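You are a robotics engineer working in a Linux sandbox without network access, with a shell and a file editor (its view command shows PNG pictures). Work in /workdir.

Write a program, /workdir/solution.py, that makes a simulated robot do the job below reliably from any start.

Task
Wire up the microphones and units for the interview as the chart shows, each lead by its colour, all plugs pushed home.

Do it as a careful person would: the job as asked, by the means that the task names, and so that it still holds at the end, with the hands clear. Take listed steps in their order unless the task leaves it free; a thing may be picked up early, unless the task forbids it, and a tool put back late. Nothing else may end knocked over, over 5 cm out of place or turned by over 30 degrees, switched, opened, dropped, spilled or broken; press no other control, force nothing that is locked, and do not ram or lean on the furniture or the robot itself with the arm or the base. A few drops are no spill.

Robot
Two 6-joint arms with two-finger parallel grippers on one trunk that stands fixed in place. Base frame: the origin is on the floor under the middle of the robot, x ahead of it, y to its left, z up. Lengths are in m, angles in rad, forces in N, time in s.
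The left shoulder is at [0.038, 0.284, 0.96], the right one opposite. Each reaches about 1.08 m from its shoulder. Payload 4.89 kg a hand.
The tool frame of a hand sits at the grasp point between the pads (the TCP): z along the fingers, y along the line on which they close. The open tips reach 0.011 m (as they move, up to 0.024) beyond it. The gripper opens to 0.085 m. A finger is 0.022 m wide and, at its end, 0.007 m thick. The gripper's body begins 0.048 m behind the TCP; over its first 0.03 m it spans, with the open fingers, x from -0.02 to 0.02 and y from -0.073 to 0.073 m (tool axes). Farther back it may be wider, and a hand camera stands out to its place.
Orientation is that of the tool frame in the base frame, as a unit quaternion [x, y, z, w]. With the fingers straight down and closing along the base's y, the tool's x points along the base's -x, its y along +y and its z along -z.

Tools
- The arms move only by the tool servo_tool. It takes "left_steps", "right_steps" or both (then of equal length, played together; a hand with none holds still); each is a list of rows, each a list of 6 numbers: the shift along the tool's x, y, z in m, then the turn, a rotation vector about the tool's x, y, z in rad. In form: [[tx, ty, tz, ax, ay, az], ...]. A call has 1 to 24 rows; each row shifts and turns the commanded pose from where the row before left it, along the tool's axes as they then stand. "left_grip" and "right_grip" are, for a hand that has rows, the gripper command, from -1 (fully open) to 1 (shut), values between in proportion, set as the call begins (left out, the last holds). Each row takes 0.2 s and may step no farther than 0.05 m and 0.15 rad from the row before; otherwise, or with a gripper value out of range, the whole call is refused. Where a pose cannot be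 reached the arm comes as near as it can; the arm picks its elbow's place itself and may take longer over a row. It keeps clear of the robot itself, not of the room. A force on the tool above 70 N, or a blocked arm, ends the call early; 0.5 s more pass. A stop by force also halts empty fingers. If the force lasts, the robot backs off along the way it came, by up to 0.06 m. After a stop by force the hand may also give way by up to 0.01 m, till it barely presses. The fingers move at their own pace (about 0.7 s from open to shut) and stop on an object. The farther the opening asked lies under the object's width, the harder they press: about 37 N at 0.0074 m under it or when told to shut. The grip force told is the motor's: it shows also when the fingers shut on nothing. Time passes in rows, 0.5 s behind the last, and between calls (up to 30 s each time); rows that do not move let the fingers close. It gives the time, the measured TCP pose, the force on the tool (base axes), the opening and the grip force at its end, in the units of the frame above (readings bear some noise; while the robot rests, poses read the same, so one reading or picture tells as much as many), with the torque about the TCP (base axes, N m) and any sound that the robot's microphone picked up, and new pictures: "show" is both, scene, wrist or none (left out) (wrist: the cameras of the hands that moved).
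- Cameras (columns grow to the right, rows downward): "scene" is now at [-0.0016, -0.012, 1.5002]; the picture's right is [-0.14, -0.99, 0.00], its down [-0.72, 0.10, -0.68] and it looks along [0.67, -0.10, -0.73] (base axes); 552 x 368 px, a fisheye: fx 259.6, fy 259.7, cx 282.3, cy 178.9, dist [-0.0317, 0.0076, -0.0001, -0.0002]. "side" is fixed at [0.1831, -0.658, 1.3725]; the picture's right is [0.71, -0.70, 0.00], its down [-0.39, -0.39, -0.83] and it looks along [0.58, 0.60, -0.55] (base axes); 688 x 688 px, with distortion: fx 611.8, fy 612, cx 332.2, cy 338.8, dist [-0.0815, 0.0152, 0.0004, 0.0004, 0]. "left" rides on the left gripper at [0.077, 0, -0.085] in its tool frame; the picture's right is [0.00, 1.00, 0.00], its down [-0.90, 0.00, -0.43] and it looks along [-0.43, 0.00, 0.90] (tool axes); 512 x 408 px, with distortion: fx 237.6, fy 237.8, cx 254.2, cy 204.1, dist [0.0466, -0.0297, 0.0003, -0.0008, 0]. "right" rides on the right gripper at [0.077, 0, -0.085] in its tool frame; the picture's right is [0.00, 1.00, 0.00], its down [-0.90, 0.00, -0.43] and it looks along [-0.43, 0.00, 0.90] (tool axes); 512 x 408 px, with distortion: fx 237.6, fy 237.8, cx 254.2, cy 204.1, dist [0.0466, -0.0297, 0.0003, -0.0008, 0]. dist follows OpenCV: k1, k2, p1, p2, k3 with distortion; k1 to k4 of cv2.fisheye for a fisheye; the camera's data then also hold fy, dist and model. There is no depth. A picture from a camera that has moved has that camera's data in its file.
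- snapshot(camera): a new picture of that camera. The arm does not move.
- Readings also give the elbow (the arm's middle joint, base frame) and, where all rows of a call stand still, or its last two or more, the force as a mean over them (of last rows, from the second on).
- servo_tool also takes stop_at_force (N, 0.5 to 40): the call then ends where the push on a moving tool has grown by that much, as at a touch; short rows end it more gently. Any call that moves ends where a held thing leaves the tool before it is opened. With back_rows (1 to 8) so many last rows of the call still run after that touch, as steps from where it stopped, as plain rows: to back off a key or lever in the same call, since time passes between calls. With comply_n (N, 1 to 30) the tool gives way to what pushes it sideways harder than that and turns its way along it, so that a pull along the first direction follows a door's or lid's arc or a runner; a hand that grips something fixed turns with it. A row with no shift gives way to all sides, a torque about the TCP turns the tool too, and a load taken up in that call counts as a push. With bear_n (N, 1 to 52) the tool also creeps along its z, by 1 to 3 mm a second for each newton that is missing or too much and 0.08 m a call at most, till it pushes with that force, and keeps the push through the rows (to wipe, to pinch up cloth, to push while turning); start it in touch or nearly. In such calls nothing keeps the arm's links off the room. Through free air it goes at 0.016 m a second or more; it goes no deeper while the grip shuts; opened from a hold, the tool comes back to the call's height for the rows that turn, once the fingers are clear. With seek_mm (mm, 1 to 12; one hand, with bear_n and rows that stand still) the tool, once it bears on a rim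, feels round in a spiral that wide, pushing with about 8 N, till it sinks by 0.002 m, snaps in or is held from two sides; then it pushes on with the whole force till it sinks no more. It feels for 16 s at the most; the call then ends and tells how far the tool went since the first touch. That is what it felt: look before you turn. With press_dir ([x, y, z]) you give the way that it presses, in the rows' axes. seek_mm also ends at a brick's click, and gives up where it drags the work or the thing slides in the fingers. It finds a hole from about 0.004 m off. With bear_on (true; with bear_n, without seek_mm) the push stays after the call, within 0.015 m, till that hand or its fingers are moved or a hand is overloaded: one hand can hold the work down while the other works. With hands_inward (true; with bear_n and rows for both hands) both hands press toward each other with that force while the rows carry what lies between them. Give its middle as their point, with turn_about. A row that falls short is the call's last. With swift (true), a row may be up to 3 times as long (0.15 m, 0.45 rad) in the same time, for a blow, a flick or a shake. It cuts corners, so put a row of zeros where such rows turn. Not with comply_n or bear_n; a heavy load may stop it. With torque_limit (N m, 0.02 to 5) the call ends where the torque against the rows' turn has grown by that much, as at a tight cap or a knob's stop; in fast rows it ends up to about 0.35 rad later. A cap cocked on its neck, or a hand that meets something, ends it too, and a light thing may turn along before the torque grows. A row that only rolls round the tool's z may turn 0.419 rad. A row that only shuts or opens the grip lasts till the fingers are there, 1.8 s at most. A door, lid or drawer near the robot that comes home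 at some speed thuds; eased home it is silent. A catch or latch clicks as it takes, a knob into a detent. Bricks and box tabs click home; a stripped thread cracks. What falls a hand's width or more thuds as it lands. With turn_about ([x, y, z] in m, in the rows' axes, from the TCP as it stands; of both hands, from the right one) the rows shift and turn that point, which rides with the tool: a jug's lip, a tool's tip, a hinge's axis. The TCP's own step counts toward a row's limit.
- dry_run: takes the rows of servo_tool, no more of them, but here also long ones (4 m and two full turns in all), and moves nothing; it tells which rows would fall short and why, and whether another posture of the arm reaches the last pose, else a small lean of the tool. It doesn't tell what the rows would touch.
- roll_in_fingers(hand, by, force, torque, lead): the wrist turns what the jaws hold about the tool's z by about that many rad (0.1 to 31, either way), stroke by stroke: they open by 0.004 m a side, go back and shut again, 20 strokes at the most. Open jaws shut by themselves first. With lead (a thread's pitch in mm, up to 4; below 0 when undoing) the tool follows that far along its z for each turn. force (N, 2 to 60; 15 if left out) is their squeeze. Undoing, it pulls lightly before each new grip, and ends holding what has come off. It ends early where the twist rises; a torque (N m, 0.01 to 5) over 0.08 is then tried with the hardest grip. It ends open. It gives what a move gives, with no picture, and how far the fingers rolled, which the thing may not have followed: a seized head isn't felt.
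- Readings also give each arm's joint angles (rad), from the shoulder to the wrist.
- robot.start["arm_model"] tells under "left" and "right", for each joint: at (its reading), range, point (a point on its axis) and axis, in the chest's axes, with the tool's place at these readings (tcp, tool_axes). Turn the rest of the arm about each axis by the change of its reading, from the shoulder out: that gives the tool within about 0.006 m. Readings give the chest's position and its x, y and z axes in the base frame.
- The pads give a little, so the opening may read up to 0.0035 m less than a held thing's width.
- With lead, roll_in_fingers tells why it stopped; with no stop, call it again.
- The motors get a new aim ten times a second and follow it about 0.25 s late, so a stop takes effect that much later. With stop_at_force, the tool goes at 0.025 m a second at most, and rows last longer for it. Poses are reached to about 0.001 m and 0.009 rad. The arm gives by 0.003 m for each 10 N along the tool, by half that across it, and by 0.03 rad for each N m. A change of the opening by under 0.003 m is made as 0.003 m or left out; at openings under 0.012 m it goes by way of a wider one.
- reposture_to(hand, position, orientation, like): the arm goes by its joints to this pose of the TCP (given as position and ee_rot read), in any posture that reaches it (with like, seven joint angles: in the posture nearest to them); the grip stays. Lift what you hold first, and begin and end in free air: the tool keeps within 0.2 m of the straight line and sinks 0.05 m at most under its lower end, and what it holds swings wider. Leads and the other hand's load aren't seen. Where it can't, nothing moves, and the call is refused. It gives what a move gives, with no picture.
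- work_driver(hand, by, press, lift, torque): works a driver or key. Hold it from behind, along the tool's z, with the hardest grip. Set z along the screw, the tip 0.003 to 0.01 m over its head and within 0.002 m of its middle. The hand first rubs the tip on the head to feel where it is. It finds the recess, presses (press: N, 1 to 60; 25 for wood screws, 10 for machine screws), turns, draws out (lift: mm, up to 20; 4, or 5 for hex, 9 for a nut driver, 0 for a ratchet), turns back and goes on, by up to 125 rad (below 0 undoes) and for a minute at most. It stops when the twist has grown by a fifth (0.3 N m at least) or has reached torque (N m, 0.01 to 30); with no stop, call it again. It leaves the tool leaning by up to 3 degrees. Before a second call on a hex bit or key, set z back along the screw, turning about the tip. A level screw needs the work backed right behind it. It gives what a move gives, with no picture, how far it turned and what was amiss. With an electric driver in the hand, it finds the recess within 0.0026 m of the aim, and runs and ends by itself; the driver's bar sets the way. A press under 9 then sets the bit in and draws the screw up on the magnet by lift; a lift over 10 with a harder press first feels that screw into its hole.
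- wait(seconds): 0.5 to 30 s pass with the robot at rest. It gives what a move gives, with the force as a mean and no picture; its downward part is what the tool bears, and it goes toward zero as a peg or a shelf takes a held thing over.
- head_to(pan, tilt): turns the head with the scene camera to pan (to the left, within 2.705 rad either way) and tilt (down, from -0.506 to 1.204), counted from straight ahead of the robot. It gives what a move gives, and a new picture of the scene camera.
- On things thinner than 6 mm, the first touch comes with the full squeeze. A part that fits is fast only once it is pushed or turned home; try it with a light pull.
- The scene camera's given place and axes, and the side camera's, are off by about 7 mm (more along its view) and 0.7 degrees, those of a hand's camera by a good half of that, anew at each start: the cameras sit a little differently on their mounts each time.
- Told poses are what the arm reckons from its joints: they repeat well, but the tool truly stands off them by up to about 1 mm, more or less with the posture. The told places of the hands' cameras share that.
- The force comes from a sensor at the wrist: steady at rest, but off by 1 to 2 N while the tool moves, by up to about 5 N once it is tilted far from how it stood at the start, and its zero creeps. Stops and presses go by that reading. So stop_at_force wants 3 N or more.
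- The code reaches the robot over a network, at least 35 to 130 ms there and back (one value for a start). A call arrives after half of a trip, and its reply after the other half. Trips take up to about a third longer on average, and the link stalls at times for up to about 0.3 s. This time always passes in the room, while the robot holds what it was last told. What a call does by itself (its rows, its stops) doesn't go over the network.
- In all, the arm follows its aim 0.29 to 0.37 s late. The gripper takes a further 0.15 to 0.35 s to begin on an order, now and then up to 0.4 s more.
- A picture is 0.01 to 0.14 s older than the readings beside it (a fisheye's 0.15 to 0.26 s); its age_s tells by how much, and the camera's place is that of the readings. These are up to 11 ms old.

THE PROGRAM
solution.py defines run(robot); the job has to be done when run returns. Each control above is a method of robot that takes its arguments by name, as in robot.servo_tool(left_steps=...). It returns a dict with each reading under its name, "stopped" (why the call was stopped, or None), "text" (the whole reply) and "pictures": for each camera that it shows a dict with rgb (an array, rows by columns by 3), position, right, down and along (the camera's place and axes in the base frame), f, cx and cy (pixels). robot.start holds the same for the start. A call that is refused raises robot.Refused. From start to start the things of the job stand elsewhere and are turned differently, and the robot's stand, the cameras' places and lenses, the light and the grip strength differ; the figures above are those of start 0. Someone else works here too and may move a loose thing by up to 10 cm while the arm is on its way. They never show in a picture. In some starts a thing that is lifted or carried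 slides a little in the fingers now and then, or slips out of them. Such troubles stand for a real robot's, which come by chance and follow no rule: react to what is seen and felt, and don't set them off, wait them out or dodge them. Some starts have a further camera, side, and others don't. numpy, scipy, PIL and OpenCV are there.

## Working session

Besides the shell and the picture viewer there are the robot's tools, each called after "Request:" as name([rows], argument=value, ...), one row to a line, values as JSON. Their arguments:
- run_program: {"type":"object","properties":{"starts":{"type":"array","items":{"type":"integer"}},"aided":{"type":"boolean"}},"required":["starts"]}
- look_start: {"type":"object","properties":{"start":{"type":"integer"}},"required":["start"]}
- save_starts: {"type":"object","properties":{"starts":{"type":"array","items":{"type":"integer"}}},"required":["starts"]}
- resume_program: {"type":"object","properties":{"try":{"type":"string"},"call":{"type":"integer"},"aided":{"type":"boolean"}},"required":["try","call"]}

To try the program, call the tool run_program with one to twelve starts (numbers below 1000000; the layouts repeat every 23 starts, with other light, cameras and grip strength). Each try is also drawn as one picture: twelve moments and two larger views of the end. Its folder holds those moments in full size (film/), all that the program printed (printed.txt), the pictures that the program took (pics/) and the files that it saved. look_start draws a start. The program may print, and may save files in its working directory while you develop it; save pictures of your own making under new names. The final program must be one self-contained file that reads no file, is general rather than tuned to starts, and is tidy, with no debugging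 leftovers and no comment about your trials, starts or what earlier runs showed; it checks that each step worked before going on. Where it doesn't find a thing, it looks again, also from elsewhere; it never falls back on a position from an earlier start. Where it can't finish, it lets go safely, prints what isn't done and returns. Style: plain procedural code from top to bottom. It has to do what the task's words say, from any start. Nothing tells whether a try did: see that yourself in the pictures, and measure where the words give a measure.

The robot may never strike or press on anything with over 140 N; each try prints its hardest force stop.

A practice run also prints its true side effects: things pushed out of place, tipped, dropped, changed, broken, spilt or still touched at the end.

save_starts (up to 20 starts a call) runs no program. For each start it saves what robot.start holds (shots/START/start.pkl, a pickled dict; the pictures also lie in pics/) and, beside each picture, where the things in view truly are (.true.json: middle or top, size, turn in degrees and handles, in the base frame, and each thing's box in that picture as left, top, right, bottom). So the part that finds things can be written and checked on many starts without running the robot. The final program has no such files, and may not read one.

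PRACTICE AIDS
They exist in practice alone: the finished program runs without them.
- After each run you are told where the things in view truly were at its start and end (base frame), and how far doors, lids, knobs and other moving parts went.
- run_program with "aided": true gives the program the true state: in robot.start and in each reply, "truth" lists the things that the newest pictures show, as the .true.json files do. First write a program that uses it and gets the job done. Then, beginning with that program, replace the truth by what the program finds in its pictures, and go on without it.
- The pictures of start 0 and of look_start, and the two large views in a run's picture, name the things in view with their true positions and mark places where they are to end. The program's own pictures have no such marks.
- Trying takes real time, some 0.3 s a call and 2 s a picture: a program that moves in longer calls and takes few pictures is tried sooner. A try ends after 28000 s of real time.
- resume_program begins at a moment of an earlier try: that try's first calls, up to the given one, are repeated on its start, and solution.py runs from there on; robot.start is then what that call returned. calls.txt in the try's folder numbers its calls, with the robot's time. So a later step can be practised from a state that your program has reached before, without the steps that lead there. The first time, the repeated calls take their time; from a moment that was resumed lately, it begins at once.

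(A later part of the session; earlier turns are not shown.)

Request:
run_program(starts=[115,116,119,122,135,137,123,127,128,117,129,131])

```text
start 115: the program ran to its end; ended at 666 s after 349 calls; force stops 0; side effects: none; picture: runs/016_start115/film.png
truly, at the start (base frame, m): red patch lead middle [0.812, 0.305, 0.744]; red microphone plug middle [0.789, 0.163, 0.75], turned 179.0 degrees; red microphone plug middle [0.827, 0.162, 0.75], turned -1.0 degrees; yellow patch lead middle [0.735, 0.288, 0.744]; yellow microphone plug middle [0.718, 0.146, 0.75], turned 0.0 degrees; yellow microphone plug middle [0.752, 0.146, 0.75], turned -180.0 degrees; green patch lead middle [0.663, 0.281, 0.744]; green microphone plug middle [0.644, 0.139, 0.75], turned -1.0 degrees; green microphone plug middle [0.675, 0.138, 0.75], turned 179.0 degrees; blue patch lead middle [0.799, -0.383, 0.743]; blue jack plug middle [0.788, -0.246, 0.747], turned -3.0 degrees; blue jack plug middle [0.823, -0.248, 0.747], turned 176.0 degrees; white patch lead middle [0.739, -0.401, 0.743]; white jack plug middle [0.717, -0.265, 0.747], turned -179.0 degrees; white jack plug middle [0.752, -0.263, 0.747], turned 2.0 degrees; orange patch lead middle [0.635, -0.374, 0.743]
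truly, at the end (base frame, m): red patch lead middle [0.923, 0.112, 0.928]; red microphone plug middle [0.87, 0.072, 0.8], turned 117.0 degrees; red microphone plug middle [0.893, 0.16, 0.8], turned -156.0 degrees; yellow patch lead middle [0.841, 0.172, 0.819]; yellow microphone plug middle [0.87, 0.028, 0.8], turned 143.0 degrees; yellow microphone plug middle [0.878, 0.252, 0.8], turned 177.0 degrees; green patch lead middle [0.852, 0.184, 0.847]; green microphone plug middle [0.871, -0.016, 0.8], turned 151.0 degrees; green microphone plug middle [0.872, 0.358, 0.8], turned 169.0 degrees; blue patch lead middle [0.899, -0.148, 0.905]; blue jack plug middle [0.871, -0.06, 0.791], turned 57.0 degrees; blue jack plug middle [0.884, -0.235, 0.792], turned -10.0 degrees; white patch lead middle [0.86, -0.223, 0.883]; white jack plug middle [0.871, -0.104, 0.792], turned 104.0 degrees; white jack plug middle [0.895, -0.333, 0.791], turned 0.0 degrees; orange patch lead middle [0.954, -0.42, 0.895]
CPU 74 END 666 seated 14 {'---': 14, 'PINCH': 0, 'cone': 0, 'SHORT': 0, 'box again': 0, 'HEARD': 0, 'GONE': 0, 'UPRIGHT': 0, 'no clear': 0}

start 116: the program ran to its end; ended at 745 s after 376 calls; force stops 0; side effects: none; picture: runs/016_start116/film.png
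truly, at the start (base frame, m): red patch lead middle [0.81, 0.356, 0.744]; red microphone plug middle [0.787, 0.213, 0.75], turned 179.0 degrees; red microphone plug middle [0.826, 0.212, 0.75], turned -1.0 degrees; yellow patch lead middle [0.735, 0.338, 0.744]; yellow microphone plug middle [0.718, 0.196, 0.75], turned 0.0 degrees; yellow microphone plug middle [0.752, 0.196, 0.75], turned -180.0 degrees; green patch lead middle [0.676, 0.388, 0.744]; green microphone plug middle [0.644, 0.248, 0.75], turned -7.0 degrees; green microphone plug middle [0.675, 0.245, 0.75], turned 173.0 degrees; blue patch lead middle [0.854, -0.318, 0.774]; blue jack plug middle [0.806, -0.207, 0.747], turned -177.0 degrees; blue jack plug middle [0.839, -0.204, 0.747], turned 5.0 degrees; white patch lead middle [0.725, -0.369, 0.744]; white jack plug middle [0.715, -0.231, 0.747], turned 180.0 degrees; white jack plug middle [0.752, -0.232, 0.747], turned 175.0 degrees; orange patch lead middle [0.682, -0.373, 0.744]
truly, at the end (base frame, m): red patch lead middle [0.956, 0.176, 0.909]; red microphone plug middle [0.895, 0.118, 0.8], turned 120.0 degrees; red microphone plug middle [0.889, 0.217, 0.8], turned -157.0 degrees; yellow patch lead middle [0.877, 0.209, 0.834]; yellow microphone plug middle [0.899, 0.074, 0.801], turned 106.0 degrees; yellow microphone plug middle [0.882, 0.306, 0.8], turned 169.0 degrees; green patch lead middle [0.891, 0.227, 0.862]; green microphone plug middle [0.904, 0.03, 0.8], turned 129.0 degrees; green microphone plug middle [0.91, 0.407, 0.801], turned 169.0 degrees; blue patch lead middle [0.912, -0.1, 0.814]; blue jack plug middle [0.909, -0.014, 0.791], turned 100.0 degrees; blue jack plug middle [0.915, -0.204, 0.791], turned -8.0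 degrees; white patch lead middle [0.885, -0.205, 0.862]; white jack plug middle [0.913, -0.058, 0.792], turned -168.0 degrees; white jack plug middle [0.874, -0.295, 0.791], turned 117.0 degrees; orange patch lead middle [0.905, -0.299, 0.861]
CPU 78 END 745 seated 14 {'---': 15, 'PINCH': 1, 'cone': 1, 'SHORT': 0, 'box again': 0, 'HEARD': 0, 'GONE': 0, 'UPRIGHT': 0, 'no clear': 0}

start 119: the program ran to its end; ended at 806 s after 384 calls; force stops 0; side effects: none; picture: runs/016_start119/film.png
truly, at the start (base frame, m): red patch lead middle [0.805, 0.289, 0.744]; red microphone plug middle [0.786, 0.146, 0.75], turned 180.0 degrees; red microphone plug middle [0.824, 0.146, 0.75], turned 0.0 degrees; yellow patch lead middle [0.735, 0.288, 0.744]; yellow microphone plug middle [0.718, 0.146, 0.75], turned 0.0 degrees; yellow microphone plug middle [0.752, 0.146, 0.75], turned -180.0 degrees; green patch lead middle [0.668, 0.351, 0.744]; green microphone plug middle [0.645, 0.209, 0.75], turned -3.0 degrees; green microphone plug middle [0.676, 0.207, 0.75], turned 177.0 degrees; blue patch lead middle [0.81, -0.379, 0.743]; blue jack plug middle [0.799, -0.243, 0.747], turned 1.0 degrees; blue jack plug middle [0.834, -0.242, 0.747], turned -180.0 degrees; white patch lead middle [0.708, -0.4, 0.744]; white jack plug middle [0.719, -0.264, 0.747], turned 170.0 degrees; white jack plug middle [0.754, -0.267, 0.747], turned 167.0 degrees; orange patch lead middle [0.667, -0.397, 0.744]
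truly, at the end (base frame, m): red patch lead middle [0.959, 0.11, 0.899]; red microphone plug middle [0.877, 0.072, 0.8], turned 126.0 degrees; red microphone plug middle [0.893, 0.16, 0.8], turned -165.0 degrees; yellow patch lead middle [0.883, 0.17, 0.833]; yellow microphone plug middle [0.881, 0.028, 0.8], turned 107.0 degrees; yellow microphone plug middle [0.925, 0.267, 0.8], turned 170.0 degrees; green patch lead middle [0.878, 0.182, 0.86]; green microphone plug middle [0.885, -0.015, 0.8], turned 138.0 degrees; green microphone plug middle [0.909, 0.361, 0.8], turned 168.0 degrees; blue patch lead middle [0.914, -0.154, 0.902]; blue jack plug middle [0.889, -0.06, 0.791], turned 70.0 degrees; blue jack plug middle [0.912, -0.25, 0.791], turned -8.0 degrees; white patch lead middle [0.858, -0.254, 0.853]; white jack plug middle [0.893, -0.104, 0.791], turned -164.0 degrees; white jack plug middle [0.871, -0.346, 0.792], turned 77.0 degrees; orange patch lead middle [0.863, -0.365, 0.852]
CPU 83 END 806 seated 14 {'---': 16, 'PINCH': 2, 'cone': 0, 'SHORT': 0, 'box again': 0, 'HEARD': 0, 'GONE': 0, 'UPRIGHT': 0, 'no clear': 0}

start 122: the program ran to its end; ended at 793 s after 402 calls; force stops 0; side effects: none; picture: runs/016_start122/film.png
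truly, at the start (base frame, m): red patch lead middle [0.821, 0.296, 0.744]; red microphone plug middle [0.796, 0.153, 0.75], turned 178.0 degrees; red microphone plug middle [0.835, 0.152, 0.75], turned -2.0 degrees; yellow patch lead middle [0.731, 0.288, 0.744]; yellow microphone plug middle [0.719, 0.145, 0.75], turned 2.0 degrees; yellow microphone plug middle [0.753, 0.146, 0.75], turned -178.0 degrees; green patch lead middle [0.65, 0.315, 0.744]; green microphone plug middle [0.641, 0.172, 0.75], turned 3.0 degrees; green microphone plug middle [0.672, 0.173, 0.75], turned -177.0 degrees; blue patch lead middle [0.804, -0.404, 0.743]; blue jack plug middle [0.795, -0.266, 0.747], turned -3.0 degrees; blue jack plug middle [0.83, -0.268, 0.747], turned 176.0 degrees; white patch lead middle [0.728, -0.376, 0.744]; white jack plug middle [0.719, -0.238, 0.747], turned 176.0 degrees; white jack plug middle [0.754, -0.24, 0.747], turned 175.0 degrees; orange patch lead middle [0.684, -0.415, 0.745]
truly, at the end (base frame, m): red patch lead middle [0.942, 0.11, 0.919]; red microphone plug middle [0.876, 0.071, 0.8], turned 122.0 degrees; red microphone plug middle [0.902, 0.166, 0.8], turned -164.0 degrees; yellow patch lead middle [0.854, 0.173, 0.824]; yellow microphone plug middle [0.878, 0.027, 0.8], turned 135.0 degrees; yellow microphone plug middle [0.898, 0.262, 0.8], turned 177.0 degrees; green patch lead middle [0.866, 0.186, 0.849]; green microphone plug middle [0.881, -0.017, 0.8], turned 119.0 degrees; green microphone plug middle [0.879, 0.366, 0.8], turned 168.0 degrees; blue patch lead middle [0.92, -0.155, 0.898]; blue jack plug middle [0.884, -0.061, 0.791], turned 48.0 degrees; blue jack plug middle [0.891, -0.246, 0.791], turned -10.0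 degrees; white patch lead middle [0.878, -0.274, 0.847]; white jack plug middle [0.886, -0.105, 0.791], turned -3.0 degrees; white jack plug middle [0.907, -0.346, 0.791], turned -56.0 degrees; orange patch lead middle [0.899, -0.37, 0.845]
CPU 100 END 793 seated 14 {'---': 17, 'PINCH': 3, 'cone': 0, 'SHORT': 0, 'box again': 0, 'HEARD': 0, 'GONE': 0, 'UPRIGHT': 0, 'no clear': 0}

start 135: the program ran to its end; ended at 956 s after 458 calls; force stops 0; side effects: none; picture: runs/016_start135/film.png
truly, at the start (base frame, m): red patch lead middle [0.805, 0.239, 0.744]; red microphone plug middle [0.786, 0.096, 0.75], turned 180.0 degrees; red microphone plug middle [0.824, 0.096, 0.75], turned 0.0 degrees; yellow patch lead middle [0.735, 0.238, 0.744]; yellow microphone plug middle [0.718, 0.096, 0.75], turned 0.0 degrees; yellow microphone plug middle [0.752, 0.096, 0.75], turned -180.0 degrees; green patch lead middle [0.639, 0.236, 0.744]; green microphone plug middle [0.632, 0.092, 0.75], turned 4.0 degrees; green microphone plug middle [0.663, 0.094, 0.75], turned -176.0 degrees; blue patch lead middle [0.819, -0.427, 0.744]; blue jack plug middle [0.812, -0.287, 0.747], turned 13.0 degrees; blue jack plug middle [0.843, -0.299, 0.749], turned -166.0 degrees; white patch lead middle [0.764, -0.436, 0.743]; white jack plug middle [0.722, -0.305, 0.747], turned -169.0 degrees; white jack plug middle [0.756, -0.298, 0.747], turned 5.0 degrees; orange patch lead middle [0.642, -0.44, 0.743]
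truly, at the end (base frame, m): red patch lead middle [0.957, 0.055, 0.895]; red microphone plug middle [0.872, 0.019, 0.8], turned 123.0 degrees; red microphone plug middle [0.889, 0.1, 0.8], turned -155.0 degrees; yellow patch lead middle [0.89, 0.123, 0.845]; yellow microphone plug middle [0.877, -0.024, 0.8], turned 121.0 degrees; yellow microphone plug middle [0.976, 0.197, 0.801], turned 176.0 degrees; green patch lead middle [0.874, 0.133, 0.857]; green microphone plug middle [0.881, -0.068, 0.8], turned 143.0 degrees; green microphone plug middle [0.902, 0.317, 0.8], turned 169.0 degrees; blue patch lead middle [0.854, -0.224, 0.867]; blue jack plug middle [0.885, -0.112, 0.791], turned 0.0 degrees; blue jack plug middle [0.9, -0.288, 0.791], turned 168.0 degrees; white patch lead middle [0.864, -0.271, 0.886]; white jack plug middle [0.89, -0.156, 0.791], turned 140.0 degrees; white jack plug middle [0.879, -0.386, 0.791], turned 9.0 degrees; orange patch lead middle [0.97, -0.463, 0.896]
CPU 114 END 956 seated 14 {'---': 20, 'PINCH': 6, 'cone': 0, 'SHORT': 0, 'box again': 0, 'HEARD': 0, 'GONE': 0, 'UPRIGHT': 0, 'no clear': 0}

start 137: the program ran to its end; ended at 751 s after 382 calls; force stops 0; side effects: none; picture: runs/016_start137/film.png
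truly, at the start (base frame, m): red patch lead middle [0.816, 0.262, 0.744]; red microphone plug middle [0.788, 0.12, 0.75], turned 176.0 degrees; red microphone plug middle [0.826, 0.118, 0.75], turned -4.0 degrees; yellow patch lead middle [0.735, 0.238, 0.744]; yellow microphone plug middle [0.718, 0.096, 0.75], turned 0.0 degrees; yellow microphone plug middle [0.752, 0.096, 0.75], turned -180.0 degrees; green patch lead middle [0.656, 0.237, 0.744]; green microphone plug middle [0.643, 0.094, 0.75], turned 1.0 degrees; green microphone plug middle [0.675, 0.094, 0.75], turned -179.0 degrees; blue patch lead middle [0.804, -0.421, 0.743]; blue jack plug middle [0.786, -0.285, 0.747], turned 1.0 degrees; blue jack plug middle [0.821, -0.284, 0.747], turned 179.0 degrees; white patch lead middle [0.776, -0.417, 0.745]; white jack plug middle [0.737, -0.284, 0.747], turned 25.0 degrees; white jack plug middle [0.76, -0.285, 0.75], turned -86.0 degrees; orange patch lead middle [0.694, -0.424, 0.743]
truly, at the end (base frame, m): red patch lead middle [0.967, 0.068, 0.901]; red microphone plug middle [0.895, 0.02, 0.8], turned 121.0 degrees; red microphone plug middle [0.892, 0.105, 0.8], turned -162.0 degrees; yellow patch lead middle [0.893, 0.122, 0.834]; yellow microphone plug middle [0.895, -0.024, 0.801], turned 99.0 degrees; yellow microphone plug middle [0.958, 0.207, 0.8], turned 173.0 degrees; green patch lead middle [0.913, 0.13, 0.858]; green microphone plug middle [0.895, -0.068, 0.801], turned 132.0 degrees; green microphone plug middle [0.972, 0.301, 0.8], turned 167.0 degrees; blue patch lead middle [0.928, -0.198, 0.906]; blue jack plug middle [0.895, -0.112, 0.791], turned 61.0 degrees; blue jack plug middle [0.927, -0.285, 0.791], turned -3.0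 degrees; white patch lead middle [0.859, -0.283, 0.84]; white jack plug middle [0.895, -0.156, 0.791], turned 82.0 degrees; white jack plug middle [0.89, -0.385, 0.791], turned -178.0 degrees; orange patch lead middle [0.975, -0.451, 0.908]
CPU 88 END 751 seated 14 {'---': 16, 'PINCH': 2, 'cone': 0, 'SHORT': 0, 'box again': 0, 'HEARD': 0, 'GONE': 0, 'UPRIGHT': 0, 'no clear': 0}

start 123: the program ran to its end; ended at 784 s after 411 calls; force stops 0; side effects: none; picture: runs/016_start123/film.png
truly, at the start (base frame, m): red patch lead middle [0.805, 0.289, 0.744]; red microphone plug middle [0.786, 0.146, 0.75], turned 180.0 degrees; red microphone plug middle [0.824, 0.146, 0.75], turned 0.0 degrees; yellow patch lead middle [0.735, 0.288, 0.744]; yellow microphone plug middle [0.718, 0.146, 0.75], turned 0.0 degrees; yellow microphone plug middle [0.752, 0.146, 0.75], turned -180.0 degrees; green patch lead middle [0.638, 0.298, 0.744]; green microphone plug middle [0.634, 0.155, 0.75], turned 5.0 degrees; green microphone plug middle [0.665, 0.157, 0.75], turned -175.0 degrees; blue patch lead middle [0.8, -0.382, 0.743]; blue jack plug middle [0.793, -0.244, 0.747], turned -4.0 degrees; blue jack plug middle [0.828, -0.247, 0.747], turned 175.0 degrees; white patch lead middle [0.738, -0.362, 0.743]; white jack plug middle [0.716, -0.226, 0.747], turned -179.0 degrees; white jack plug middle [0.751, -0.225, 0.747], turned 2.0 degrees; orange patch lead middle [0.643, -0.374, 0.743]
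truly, at the end (base frame, m): red patch lead middle [0.961, 0.12, 0.905]; red microphone plug middle [0.898, 0.065, 0.8], turned 128.0 degrees; red microphone plug middle [0.885, 0.148, 0.8], turned -154.0 degrees; yellow patch lead middle [0.882, 0.173, 0.829]; yellow microphone plug middle [0.901, 0.022, 0.8], turned 149.0 degrees; yellow microphone plug middle [0.94, 0.26, 0.8], turned 168.0 degrees; green patch lead middle [0.88, 0.178, 0.853]; green microphone plug middle [0.904, -0.022, 0.8], turned 153.0 degrees; green microphone plug middle [0.894, 0.36, 0.8], turned -178.0 degrees; blue patch lead middle [0.894, -0.194, 0.835]; blue jack plug middle [0.893, -0.245, 0.791], turned -4.0 degrees; blue jack plug middle [0.906, -0.066, 0.791], turned -169.0 degrees; white patch lead middle [0.885, -0.242, 0.839]; white jack plug middle [0.91, -0.11, 0.791], turned 113.0 degrees; white jack plug middle [0.871, -0.336, 0.791], turned -9.0 degrees; orange patch lead middle [0.958, -0.41, 0.904]
CPU 86 END 784 seated 14 {'---': 16, 'PINCH': 1, 'cone': 0, 'SHORT': 0, 'box again': 1, 'HEARD': 0, 'GONE': 0, 'UPRIGHT': 0, 'no clear': 0}

start 127: the program ran to its end; ended at 759 s after 390 calls; force stops 0; side effects: none; picture: runs/016_start127/film.png
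truly, at the start (base frame, m): red patch lead middle [0.805, 0.339, 0.744]; red microphone plug middle [0.786, 0.196, 0.75], turned 180.0 degrees; red microphone plug middle [0.824, 0.196, 0.75], turned 0.0 degrees; yellow patch lead middle [0.735, 0.338, 0.744]; yellow microphone plug middle [0.718, 0.196, 0.75], turned 0.0 degrees; yellow microphone plug middle [0.752, 0.196, 0.75], turned -180.0 degrees; green patch lead middle [0.652, 0.365, 0.744]; green microphone plug middle [0.645, 0.222, 0.75], turned 3.0 degrees; green microphone plug middle [0.676, 0.223, 0.75], turned -177.0 degrees; blue patch lead middle [0.781, -0.347, 0.744]; blue jack plug middle [0.792, -0.214, 0.747], turned 169.0 degrees; blue jack plug middle [0.826, -0.212, 0.747], turned 169.0 degrees; white patch lead middle [0.739, -0.338, 0.744]; white jack plug middle [0.718, -0.2, 0.747], turned 176.0 degrees; white jack plug middle [0.753, -0.203, 0.747], turned 0.0 degrees; orange patch lead middle [0.668, -0.329, 0.743]
truly, at the end (base frame, m): red patch lead middle [0.948, 0.157, 0.908]; red microphone plug middle [0.87, 0.119, 0.8], turned 123.0 degrees; red microphone plug middle [0.894, 0.212, 0.8], turned -155.0 degrees; yellow patch lead middle [0.873, 0.214, 0.834]; yellow microphone plug middle [0.876, 0.076, 0.8], turned 100.0 degrees; yellow microphone plug middle [0.88, 0.319, 0.8], turned 168.0 degrees; green patch lead middle [0.893, 0.231, 0.868]; green microphone plug middle [0.882, 0.032, 0.8], turned 149.0 degrees; green microphone plug middle [0.942, 0.413, 0.8], turned 167.0 degrees; blue patch lead middle [0.884, -0.137, 0.815]; blue jack plug middle [0.888, -0.012, 0.791], turned 80.0 degrees; blue jack plug middle [0.893, -0.195, 0.791], turned -5.0 degrees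; white patch lead middle [0.89, -0.174, 0.838]; white jack plug middle [0.894, -0.055, 0.791], turned 66.0 degrees; white jack plug middle [0.898, -0.288, 0.791], turned 172.0 degrees; orange patch lead middle [0.981, -0.366, 0.901]
CPU 83 END 758 seated 14 {'---': 16, 'PINCH': 2, 'cone': 0, 'SHORT': 0, 'box again': 0, 'HEARD': 0, 'GONE': 0, 'UPRIGHT': 0, 'no clear': 0}

start 128: the program ran to its end; ended at 853 s after 416 calls; force stops 0; side effects: none; picture: runs/016_start128/film.png
truly, at the start (base frame, m): red patch lead middle [0.811, 0.248, 0.744]; red microphone plug middle [0.799, 0.107, 0.75], turned 177.0 degrees; red microphone plug middle [0.837, 0.105, 0.75], turned -3.0 degrees; yellow patch lead middle [0.735, 0.238, 0.744]; yellow microphone plug middle [0.718, 0.096, 0.75], turned 0.0 degrees; yellow microphone plug middle [0.752, 0.096, 0.75], turned -180.0 degrees; green patch lead middle [0.655, 0.23, 0.744]; green microphone plug middle [0.647, 0.086, 0.75], turned 3.0 degrees; green microphone plug middle [0.678, 0.088, 0.75], turned -177.0 degrees; blue patch lead middle [0.824, -0.43, 0.743]; blue jack plug middle [0.799, -0.294, 0.747], turned 3.0 degrees; blue jack plug middle [0.834, -0.292, 0.747], turned -178.0 degrees; white patch lead middle [0.747, -0.428, 0.743]; white jack plug middle [0.717, -0.293, 0.747], turned -175.0 degrees; white jack plug middle [0.752, -0.289, 0.747], turned 6.0 degrees; orange patch lead middle [0.671, -0.424, 0.743]
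truly, at the end (base frame, m): red patch lead middle [0.976, 0.062, 0.906]; red microphone plug middle [0.913, 0.013, 0.8], turned 117.0 degrees; red microphone plug middle [0.902, 0.095, 0.8], turned -164.0 degrees; yellow patch lead middle [0.897, 0.092, 0.895]; yellow microphone plug middle [0.914, -0.031, 0.8], turned 140.0 degrees; yellow microphone plug middle [0.947, 0.189, 0.8], turned 173.0 degrees; green patch lead middle [0.884, 0.128, 0.845]; green microphone plug middle [0.914, -0.074, 0.8], turned 146.0 degrees; green microphone plug middle [0.884, 0.307, 0.8], turned 168.0 degrees; blue patch lead middle [0.938, -0.199, 0.849]; blue jack plug middle [0.894, -0.296, 0.791], turned -2.0 degrees; blue jack plug middle [0.915, -0.119, 0.791], turned 124.0 degrees; white patch lead middle [0.89, -0.28, 0.884]; white jack plug middle [0.916, -0.163, 0.791], turned 132.0 degrees; white jack plug middle [0.908, -0.393, 0.791], turned -5.0 degrees; orange patch lead middle [0.98, -0.482, 0.882]
CPU 93 END 853 seated 14 {'---': 16, 'PINCH': 1, 'cone': 1, 'SHORT': 0, 'box again': 1, 'HEARD': 0, 'GONE': 0, 'UPRIGHT': 0, 'no clear': 0}

start 117: the program ran to its end; ended at 742 s after 374 calls; force stops 0; side effects: none; picture: runs/016_start117/film.png
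truly, at the start (base frame, m): red patch lead middle [0.805, 0.289, 0.744]; red microphone plug middle [0.786, 0.146, 0.75], turned 180.0 degrees; red microphone plug middle [0.824, 0.146, 0.75], turned 0.0 degrees; yellow patch lead middle [0.735, 0.288, 0.744]; yellow microphone plug middle [0.718, 0.146, 0.75], turned 0.0 degrees; yellow microphone plug middle [0.752, 0.146, 0.75], turned -180.0 degrees; green patch lead middle [0.696, 0.339, 0.745]; green microphone plug middle [0.638, 0.206, 0.75], turned 163.0 degrees; green microphone plug middle [0.672, 0.197, 0.75], turned 168.0 degrees; blue patch lead middle [0.811, -0.377, 0.743]; blue jack plug middle [0.787, -0.241, 0.747], turned 3.0 degrees; blue jack plug middle [0.822, -0.24, 0.747], turned -178.0 degrees; white patch lead middle [0.735, -0.379, 0.743]; white jack plug middle [0.718, -0.242, 0.747], turned 179.0 degrees; white jack plug middle [0.752, -0.242, 0.747], turned 0.0 degrees; orange patch lead middle [0.664, -0.428, 0.743]
truly, at the end (base frame, m): red patch lead middle [0.964, 0.108, 0.9]; red microphone plug middle [0.892, 0.062, 0.8], turned 126.0 degrees; red microphone plug middle [0.89, 0.144, 0.8], turned -166.0 degrees; yellow patch lead middle [0.89, 0.157, 0.836]; yellow microphone plug middle [0.891, 0.018, 0.8], turned 90.0 degrees; yellow microphone plug middle [0.943, 0.244, 0.8], turned 176.0 degrees; green patch lead middle [0.896, 0.173, 0.861]; green microphone plug middle [0.889, -0.026, 0.8], turned 149.0 degrees; green microphone plug middle [0.948, 0.355, 0.801], turned 178.0 degrees; blue patch lead middle [0.913, -0.157, 0.906]; blue jack plug middle [0.887, -0.07, 0.791], turned 67.0 degrees; blue jack plug middle [0.899, -0.242, 0.791], turned -4.0 degrees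; white patch lead middle [0.861, -0.231, 0.881]; white jack plug middle [0.886, -0.114, 0.791], turned 145.0 degrees; white jack plug middle [0.88, -0.342, 0.791], turned -3.0 degrees; orange patch lead middle [0.952, -0.431, 0.894]
CPU 80 END 742 seated 14 {'---': 15, 'PINCH': 1, 'cone': 0, 'SHORT': 0, 'box again': 0, 'HEARD': 0, 'GONE': 0, 'UPRIGHT': 0, 'no clear': 0}

start 129: the program ran to its end; ended at 721 s after 366 calls; force stops 0; side effects: none; picture: runs/016_start129/film.png
truly, at the start (base frame, m): red patch lead middle [0.805, 0.239, 0.744]; red microphone plug middle [0.786, 0.096, 0.75], turned 180.0 degrees; red microphone plug middle [0.824, 0.096, 0.75], turned 0.0 degrees; yellow patch lead middle [0.735, 0.238, 0.744]; yellow microphone plug middle [0.718, 0.096, 0.75], turned 0.0 degrees; yellow microphone plug middle [0.752, 0.096, 0.75], turned -180.0 degrees; green patch lead middle [0.664, 0.23, 0.744]; green microphone plug middle [0.645, 0.088, 0.75], turned -2.0 degrees; green microphone plug middle [0.676, 0.087, 0.75], turned 178.0 degrees; blue patch lead middle [0.832, -0.427, 0.743]; blue jack plug middle [0.802, -0.297, 0.747], turned 15.0 degrees; blue jack plug middle [0.836, -0.288, 0.747], turned -166.0 degrees; white patch lead middle [0.758, -0.323, 0.743]; white jack plug middle [0.729, -0.187, 0.747], turned -176.0 degrees; white jack plug middle [0.764, -0.184, 0.747], turned 5.0 degrees; orange patch lead middle [0.704, -0.422, 0.743]
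truly, at the end (base frame, m): red patch lead middle [0.973, 0.083, 0.907]; red microphone plug middle [0.924, 0.021, 0.8], turned 111.0 degrees; red microphone plug middle [0.895, 0.105, 0.8], turned -162.0 degrees; yellow patch lead middle [0.884, 0.106, 0.841]; yellow microphone plug middle [0.925, -0.023, 0.8], turned 117.0 degrees; yellow microphone plug middle [0.874, 0.205, 0.8], turned 177.0 degrees; green patch lead middle [0.899, 0.138, 0.853]; green microphone plug middle [0.925, -0.067, 0.8], turned 121.0 degrees; green microphone plug middle [0.943, 0.315, 0.8], turned 169.0 degrees; blue patch lead middle [0.962, -0.201, 0.894]; blue jack plug middle [0.925, -0.111, 0.791], turned 67.0 degrees; blue jack plug middle [0.908, -0.279, 0.791], turned 2.0 degrees; white patch lead middle [0.883, -0.291, 0.834]; white jack plug middle [0.925, -0.155, 0.791], turned 81.0 degrees; white jack plug middle [0.896, -0.391, 0.791], turned -8.0 degrees; orange patch lead middle [0.983, -0.461, 0.896]
CPU 74 END 721 seated 14 {'---': 14, 'PINCH': 0, 'cone': 0, 'SHORT': 0, 'box again': 0, 'HEARD': 0, 'GONE': 0, 'UPRIGHT': 0, 'no clear': 0}

start 131: the program ran to its end; ended at 715 s after 384 calls; force stops 0; side effects: none; picture: runs/016_start131/film.png
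truly, at the start (base frame, m): red patch lead middle [0.805, 0.289, 0.744]; red microphone plug middle [0.786, 0.146, 0.75], turned 180.0 degrees; red microphone plug middle [0.824, 0.146, 0.75], turned 0.0 degrees; yellow patch lead middle [0.735, 0.288, 0.744]; yellow microphone plug middle [0.718, 0.146, 0.75], turned 0.0 degrees; yellow microphone plug middle [0.752, 0.146, 0.75], turned -180.0 degrees; green patch lead middle [0.655, 0.295, 0.744]; green microphone plug middle [0.632, 0.153, 0.75], turned -3.0 degrees; green microphone plug middle [0.663, 0.152, 0.75], turned 177.0 degrees; blue patch lead middle [0.841, -0.393, 0.743]; blue jack plug middle [0.808, -0.273, 0.747], turned 30.0 degrees; blue jack plug middle [0.838, -0.256, 0.747], turned 29.0 degrees; white patch lead middle [0.742, -0.39, 0.743]; white jack plug middle [0.726, -0.252, 0.747], turned 82.0 degrees; white jack plug middle [0.761, -0.253, 0.747], turned 0.0 degrees; orange patch lead middle [0.615, -0.382, 0.742]
truly, at the end (base frame, m): red patch lead middle [0.959, 0.111, 0.912]; red microphone plug middle [0.897, 0.06, 0.8], turned 130.0 degrees; red microphone plug middle [0.896, 0.15, 0.8], turned -155.0 degrees; yellow patch lead middle [0.877, 0.156, 0.834]; yellow microphone plug middle [0.896, 0.016, 0.8], turned 101.0 degrees; yellow microphone plug middle [0.88, 0.255, 0.8], turned -180.0 degrees; green patch lead middle [0.878, 0.177, 0.853]; green microphone plug middle [0.895, -0.027, 0.801], turned 139.0 degrees; green microphone plug middle [0.893, 0.36, 0.8], turned 172.0 degrees; blue patch lead middle [0.891, -0.188, 0.836]; blue jack plug middle [0.922, -0.257, 0.791], turned 5.0 degrees; blue jack plug middle [0.894, -0.072, 0.791], turned -144.0 degrees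; white patch lead middle [0.866, -0.256, 0.829]; white jack plug middle [0.893, -0.116, 0.791], turned 77.0 degrees; white jack plug middle [0.893, -0.351, 0.791], turned -8.0 degrees; orange patch lead middle [0.975, -0.427, 0.894]
CPU 80 END 715 seated 14 {'---': 15, 'PINCH': 1, 'cone': 1, 'SHORT': 0, 'box again': 0, 'HEARD': 0, 'GONE': 0, 'UPRIGHT': 0, 'no clear': 0}
```

```bash
cd /workdir && python3 dev/ns.py 016 | sed 's/<[0-9]* stands in[^>]*>//g; s/<[0-9]* lift[^>]*>//g' | grep -v -E "^[0-9]+ [a-z]+: seen [0-9.,]+ close [^<]*SNAP[0-9]+ *$" | cut -c1-400; ls runs/016_start115 runs/016_start115/film
```

```text
===== 115
===== 116
300 white: seen 0.90,0.84 close 0.757 -0.244 0.748 y129 d-0 f 0.97 <304 PINCH False ('pin [ 0.733 -0.214  0.748] yaw 129 dip -0 flat 0.97', 'lean 0 roll 0 depth 5.9 gap 15.6 cost 0.0> |t-1.5 g5.9 <311 resting [ 0.72  -0.244  0.748] 90 0.32>
339 white: seen 0.87 close 0.743 -0.272 0.748 y140 d-0 f 0.92 | mixer MAIN L45 R0 6.1 23.8 0.00 0.35 |t-1.4 g14.1  ih [-1. -0.3 0.3 0.4] 1.04 yaw0 c0.91 try5.9 . . . . . ih [-7.4 -0.3 0.6 0.4] 0.61 <367 cone 0.0081 [ 0.6 -2.1  0.2]> SNAP15               
===== 117
205 purple: seen 1.11,1.10 close 0.739 -0.026 0.749 y94 d-0 f 1.11 <209 PINCH True ('jack [ 0.739 -0.026  0.749] yaw 94 dip -0 flat 1.11', 'lean 0 roll -7 depth 3.7 gap 23.8 cost 0.8> |t-1.9 g14.1 <216 resting [ 0.671 -0.026  0.749] 90 0.83>
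===== 119
226 purple: seen 0.99 close 0.716 -0.036 0.748 y116 d-0 f 1.08 <230 PINCH True ('jack [ 0.716 -0.036  0.748] yaw 116 dip -0 flat 1.08', 'lean -20 roll 0 depth 6.2 gap 23.8 cost 0> |t-0.9 g14.0 <237 resting [ 0.685 -0.016  0.748] 90 0.27>
313 white: seen 0.91,0.89 close 0.762 -0.282 0.748 y118 d-0 f 0.96 <317 PINCH False ('pin [ 0.744 -0.248  0.748] yaw 118 dip -0 flat 0.96', 'lean 0 roll 0 depth 5.9 gap 15.6 cost 0.0> |t-0.9 g6.0 <324 resting [ 0.73  -0.302  0.748] 90 0.26>
===== 122
306 white: seen 0.89,0.91 close 0.756 -0.257 0.746 y141 d6 A 0.99 <310 PINCH False ('pin [ 0.726 -0.233  0.742] yaw 141 dip 6 AIR 0.99', 'lean 0 roll 0 depth 2.4 gap 15.6 cost 0.05'> |t0.2 g0.0
319 white: seen 0.89,0.88 close 0.756 -0.257 0.746 y142 d6 A 0.97 <323 PINCH False ('pin [ 0.727 -0.234  0.742] yaw 142 dip 6 AIR 0.97', 'lean 0 roll 0 depth 2.2 gap 15.6 cost 0.09'> |t0.2 g0.0
332 white: seen 0.91,0.86 close 0.756 -0.258 0.746 y143 d6 A 1.01 <336 PINCH False ('cord [ 0.826 -0.318  0.764] yaw 142 dip 20 AIR 0.00', 'lean 0 roll 0 depth 5.0 gap 18.5 cost 0.0> g4.0 <342 resting [ 0.726 -0.278  0.747] 90 0.42>
===== 123
164 blue: seen 1.05,1.04 close 0.829 -0.239 0.749 y87 d-0 f 1.10 <168 PINCH True ('jack [ 0.829 -0.239  0.749] yaw 87 dip -0 flat 1.10', 'lean 0 roll -7 depth 4.0 gap 23.8 flip cos> |t-2.2 g13.5 <176 resting [ 0.719 -0.159  0.749] 90 1.03>
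307 orange: seen 0.98 close 0.707 -0.379 0.748 y122 d9 A 1.11 | recorder OUT L45 R0 9.0 23.8 0.00 0.35 |t-2.1 g14.0  ih [-0.3 -0.4 3.8 0.1] 0.98 yaw0 c0.33  ih [-0.1 -0.2 0.3 0.2] 0.95 yaw-30 c0.25 <326 resting [ 0.689 -0.319  0.749] 90 0.4> <333 box again recorder [ 0.893 -0.336  0.   ] [[0.987, 0.987, 0.894, -0.336, 0.0], [0.946, 0.986, 0.893, -0.336, 0>
===== 127
183 blue: seen 0.84 close 0.783 -0.207 0.748 y77 d-0 f 0.80 <187 PINCH False ('pin [ 0.791 -0.17   0.748] yaw 77 dip -0 flat 0.80', 'lean 0 roll 0 depth 5.9 gap 15.6 flip cost> |t-1.1 g6.0 <195 resting [ 0.729 -0.147  0.748] 105 0.76>
200 blue: seen 0.99 close 0.725 -0.146 0.748 y123 d-0 f 0.99 <204 PINCH False ('pin [ 0.705 -0.114  0.748] yaw 123 dip -0 flat 0.99', 'lean 0 roll 0 depth 5.9 gap 15.6 cost 0.0> |t-1.0 g6.0 <211 resting [ 0.699 -0.246  0.748] 135 1.28>
===== 128
91 yellow: seen 1.05 close 0.705 0.082 0.75 y-126 d0 f 1.10 | mixer MIC 2 L45 R0 9.0 29.4 0.08 0.71 |t-0.6 g19.2  ih [0.3 0.5 4.3 -0.1] 0.93 yaw15 c0.89 try4.3 . . . . . ih [-1.1 -0.4 0.7 0.5] 0.68 <118 cone 0.0081 [-1.4 -0.1  1.9]> . . . SNAP22 
199 blue: seen 1.02 close 0.835 -0.282 0.748 y105 d9 A 1.10 <203 PINCH True ('cord [ 0.875 -0.396  0.798] yaw 143 dip 27 AIR 0.00', 'lean 0 roll 0 depth 9.0 gap 18.5 cost 0.00> g3.6 <209 resting [ 0.715 -0.182  0.748] 90 0.76>
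214 blue: seen 1.01 close 0.827 -0.261 0.748 y68 d-0 f 1.08 | mixer PHONES L45 R0 6.1 23.8 0.03 0.38 |t-1.7 g14.1  ih [-18.5 0.3 -1.4 0.6] 0.44 <229 resting [ 0.715 -0.181  0.748] 90 0.53> <236 box again mixer [ 0.875 -0.096  0.017] [[1.231, 0.993, 0.872, -0.097, 0.017], [1.19, 0.99, 0.873, -0.097, 0.01>
===== 129
===== 131
162 blue: seen 0.90,0.88 close 0.834 -0.248 0.748 y121 d-0 f 0.99 <166 PINCH True ('jack [ 0.834 -0.248  0.748] yaw 121 dip -0 flat 0.99', 'lean -20 roll 0 depth 6.2 gap 23.8 cost 0> |t-0.7 g14.0 <173 resting [ 0.694 -0.328  0.748] 90 1.25>
323 white: seen 1.08,1.08 close 0.761 -0.244 0.748 y89 d-0 f 1.05 | recorder IN L45 R0 6.1 23.8 0.00 0.35 |t-0.6 g14.0  ih [-1.7 -0.8 -0.7 0.6] 0.91 yaw0 c0.95 try6.1 . . . . . ih [-3.4 -0.7 -1.9 0.3] 0.69 <351 cone 0.0084 [-1.8 -2.1 -1.4]> SNAP15 
===== 135
158 blue: seen 1.06,1.06 close 0.81 -0.279 0.75 y99 d-0 f 1.10 <162 PINCH False ('pin [ 0.804 -0.242  0.75 ] yaw 99 dip -0 flat 1.10', 'lean 0 roll 0 depth 5.9 gap 15.6 cost 0.00> |t-1.8 g6.0 <170 resting [ 0.697 -0.359  0.75 ] 90 0.47>
175 blue: seen 1.07,1.04 close 0.842 -0.292 0.75 y77 d-0 f 1.10 <179 PINCH True ('jack [ 0.842 -0.292  0.75 ] yaw 77 dip -0 flat 1.10', 'lean 0 roll -7 depth 4.0 gap 23.8 flip cos> |t-1.8 g14.0 <186 resting [ 0.727 -0.232  0.75 ] 90 0.8>
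239 purple: seen 1.10,1.10 close 0.721 -0.063 0.75 y103 d-0 f 1.11 <243 PINCH True ('pin [ 0.713 -0.026  0.75 ] yaw 103 dip -0 flat 1.11', 'lean -20 roll 0 depth 5.9 gap 15.6 cost 0.> |t-2.0 g6.4 <250 resting [ 0.652 -0.063  0.75 ] 90 0.88>
279 purple: seen 0.97 close 0.726 -0.198 0.75 y115 d-0 f 1.11 <283 PINCH True ('pin [ 0.71  -0.163  0.75 ] yaw 115 dip -0 flat 1.11', 'lean 0 roll 0 depth 5.9 gap 15.6 cost 0.00> |t-1.8 g6.0 <290 resting [ 0.682 -0.138  0.75 ] 105 0.51>
320 orange: seen 1.07,1.06 close 0.637 -0.294 0.75 y85 d-0 f 0.99 <324 PINCH False ('pin [ 0.64  -0.256  0.75 ] yaw 85 dip -0 flat 0.99', 'lean -20 roll 0 depth 5.9 gap 11.6 flip co> |t-2.1 g6.4 <331 resting [ 0.667 -0.254  0.75 ] 90 0.77>
336 orange: seen 0.98 close 0.667 -0.256 0.748 y85 d13 A 0.98 <344 PINCH False ('cord [ 0.658 -0.349  0.756] yaw 73 dip -5 AIR 0.00', 'lean 0 roll 0 depth 5.0 gap 18.5 flip cost> g2.7 <350 resting [ 0.667 -0.216  0.75 ] 90 0.28>
===== 137
252 orange: seen 1.10,1.10 close 0.648 -0.292 0.748 y104 d-0 f 1.07 <256 PINCH False ('pin [ 0.638 -0.255  0.748] yaw 104 dip -0 flat 1.07', 'lean 0 roll 0 depth 5.9 gap 15.6 cost 0.0> |t-1.1 g6.0 <263 resting [ 0.665 -0.392  0.748] 90 0.62>
315 white: seen 0.98,0.98 close 0.736 -0.277 0.748 y108 d-0 f 0.98 <319 PINCH False ('pin [ 0.724 -0.24   0.748] yaw 108 dip -0 flat 0.98', 'lean 0 roll 0 depth 5.9 gap 15.6 cost 0.0> |t-0.9 g6.0 <326 resting [ 0.695 -0.277  0.748] 90 0.22>
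runs/016_start115:
calls.txt
dumps.pkl
film
film.png
log.pkl
notes.txt
pics
printed.txt
solution.py

runs/016_start115/film:
00_0s.png
01_26s.png
02_65s.png
03_92s.png
04_122s.png
05_154s.png
06_219s.png
07_274s.png
08_347s.png
09_432s.png
10_597s.png
11_666s.png
```

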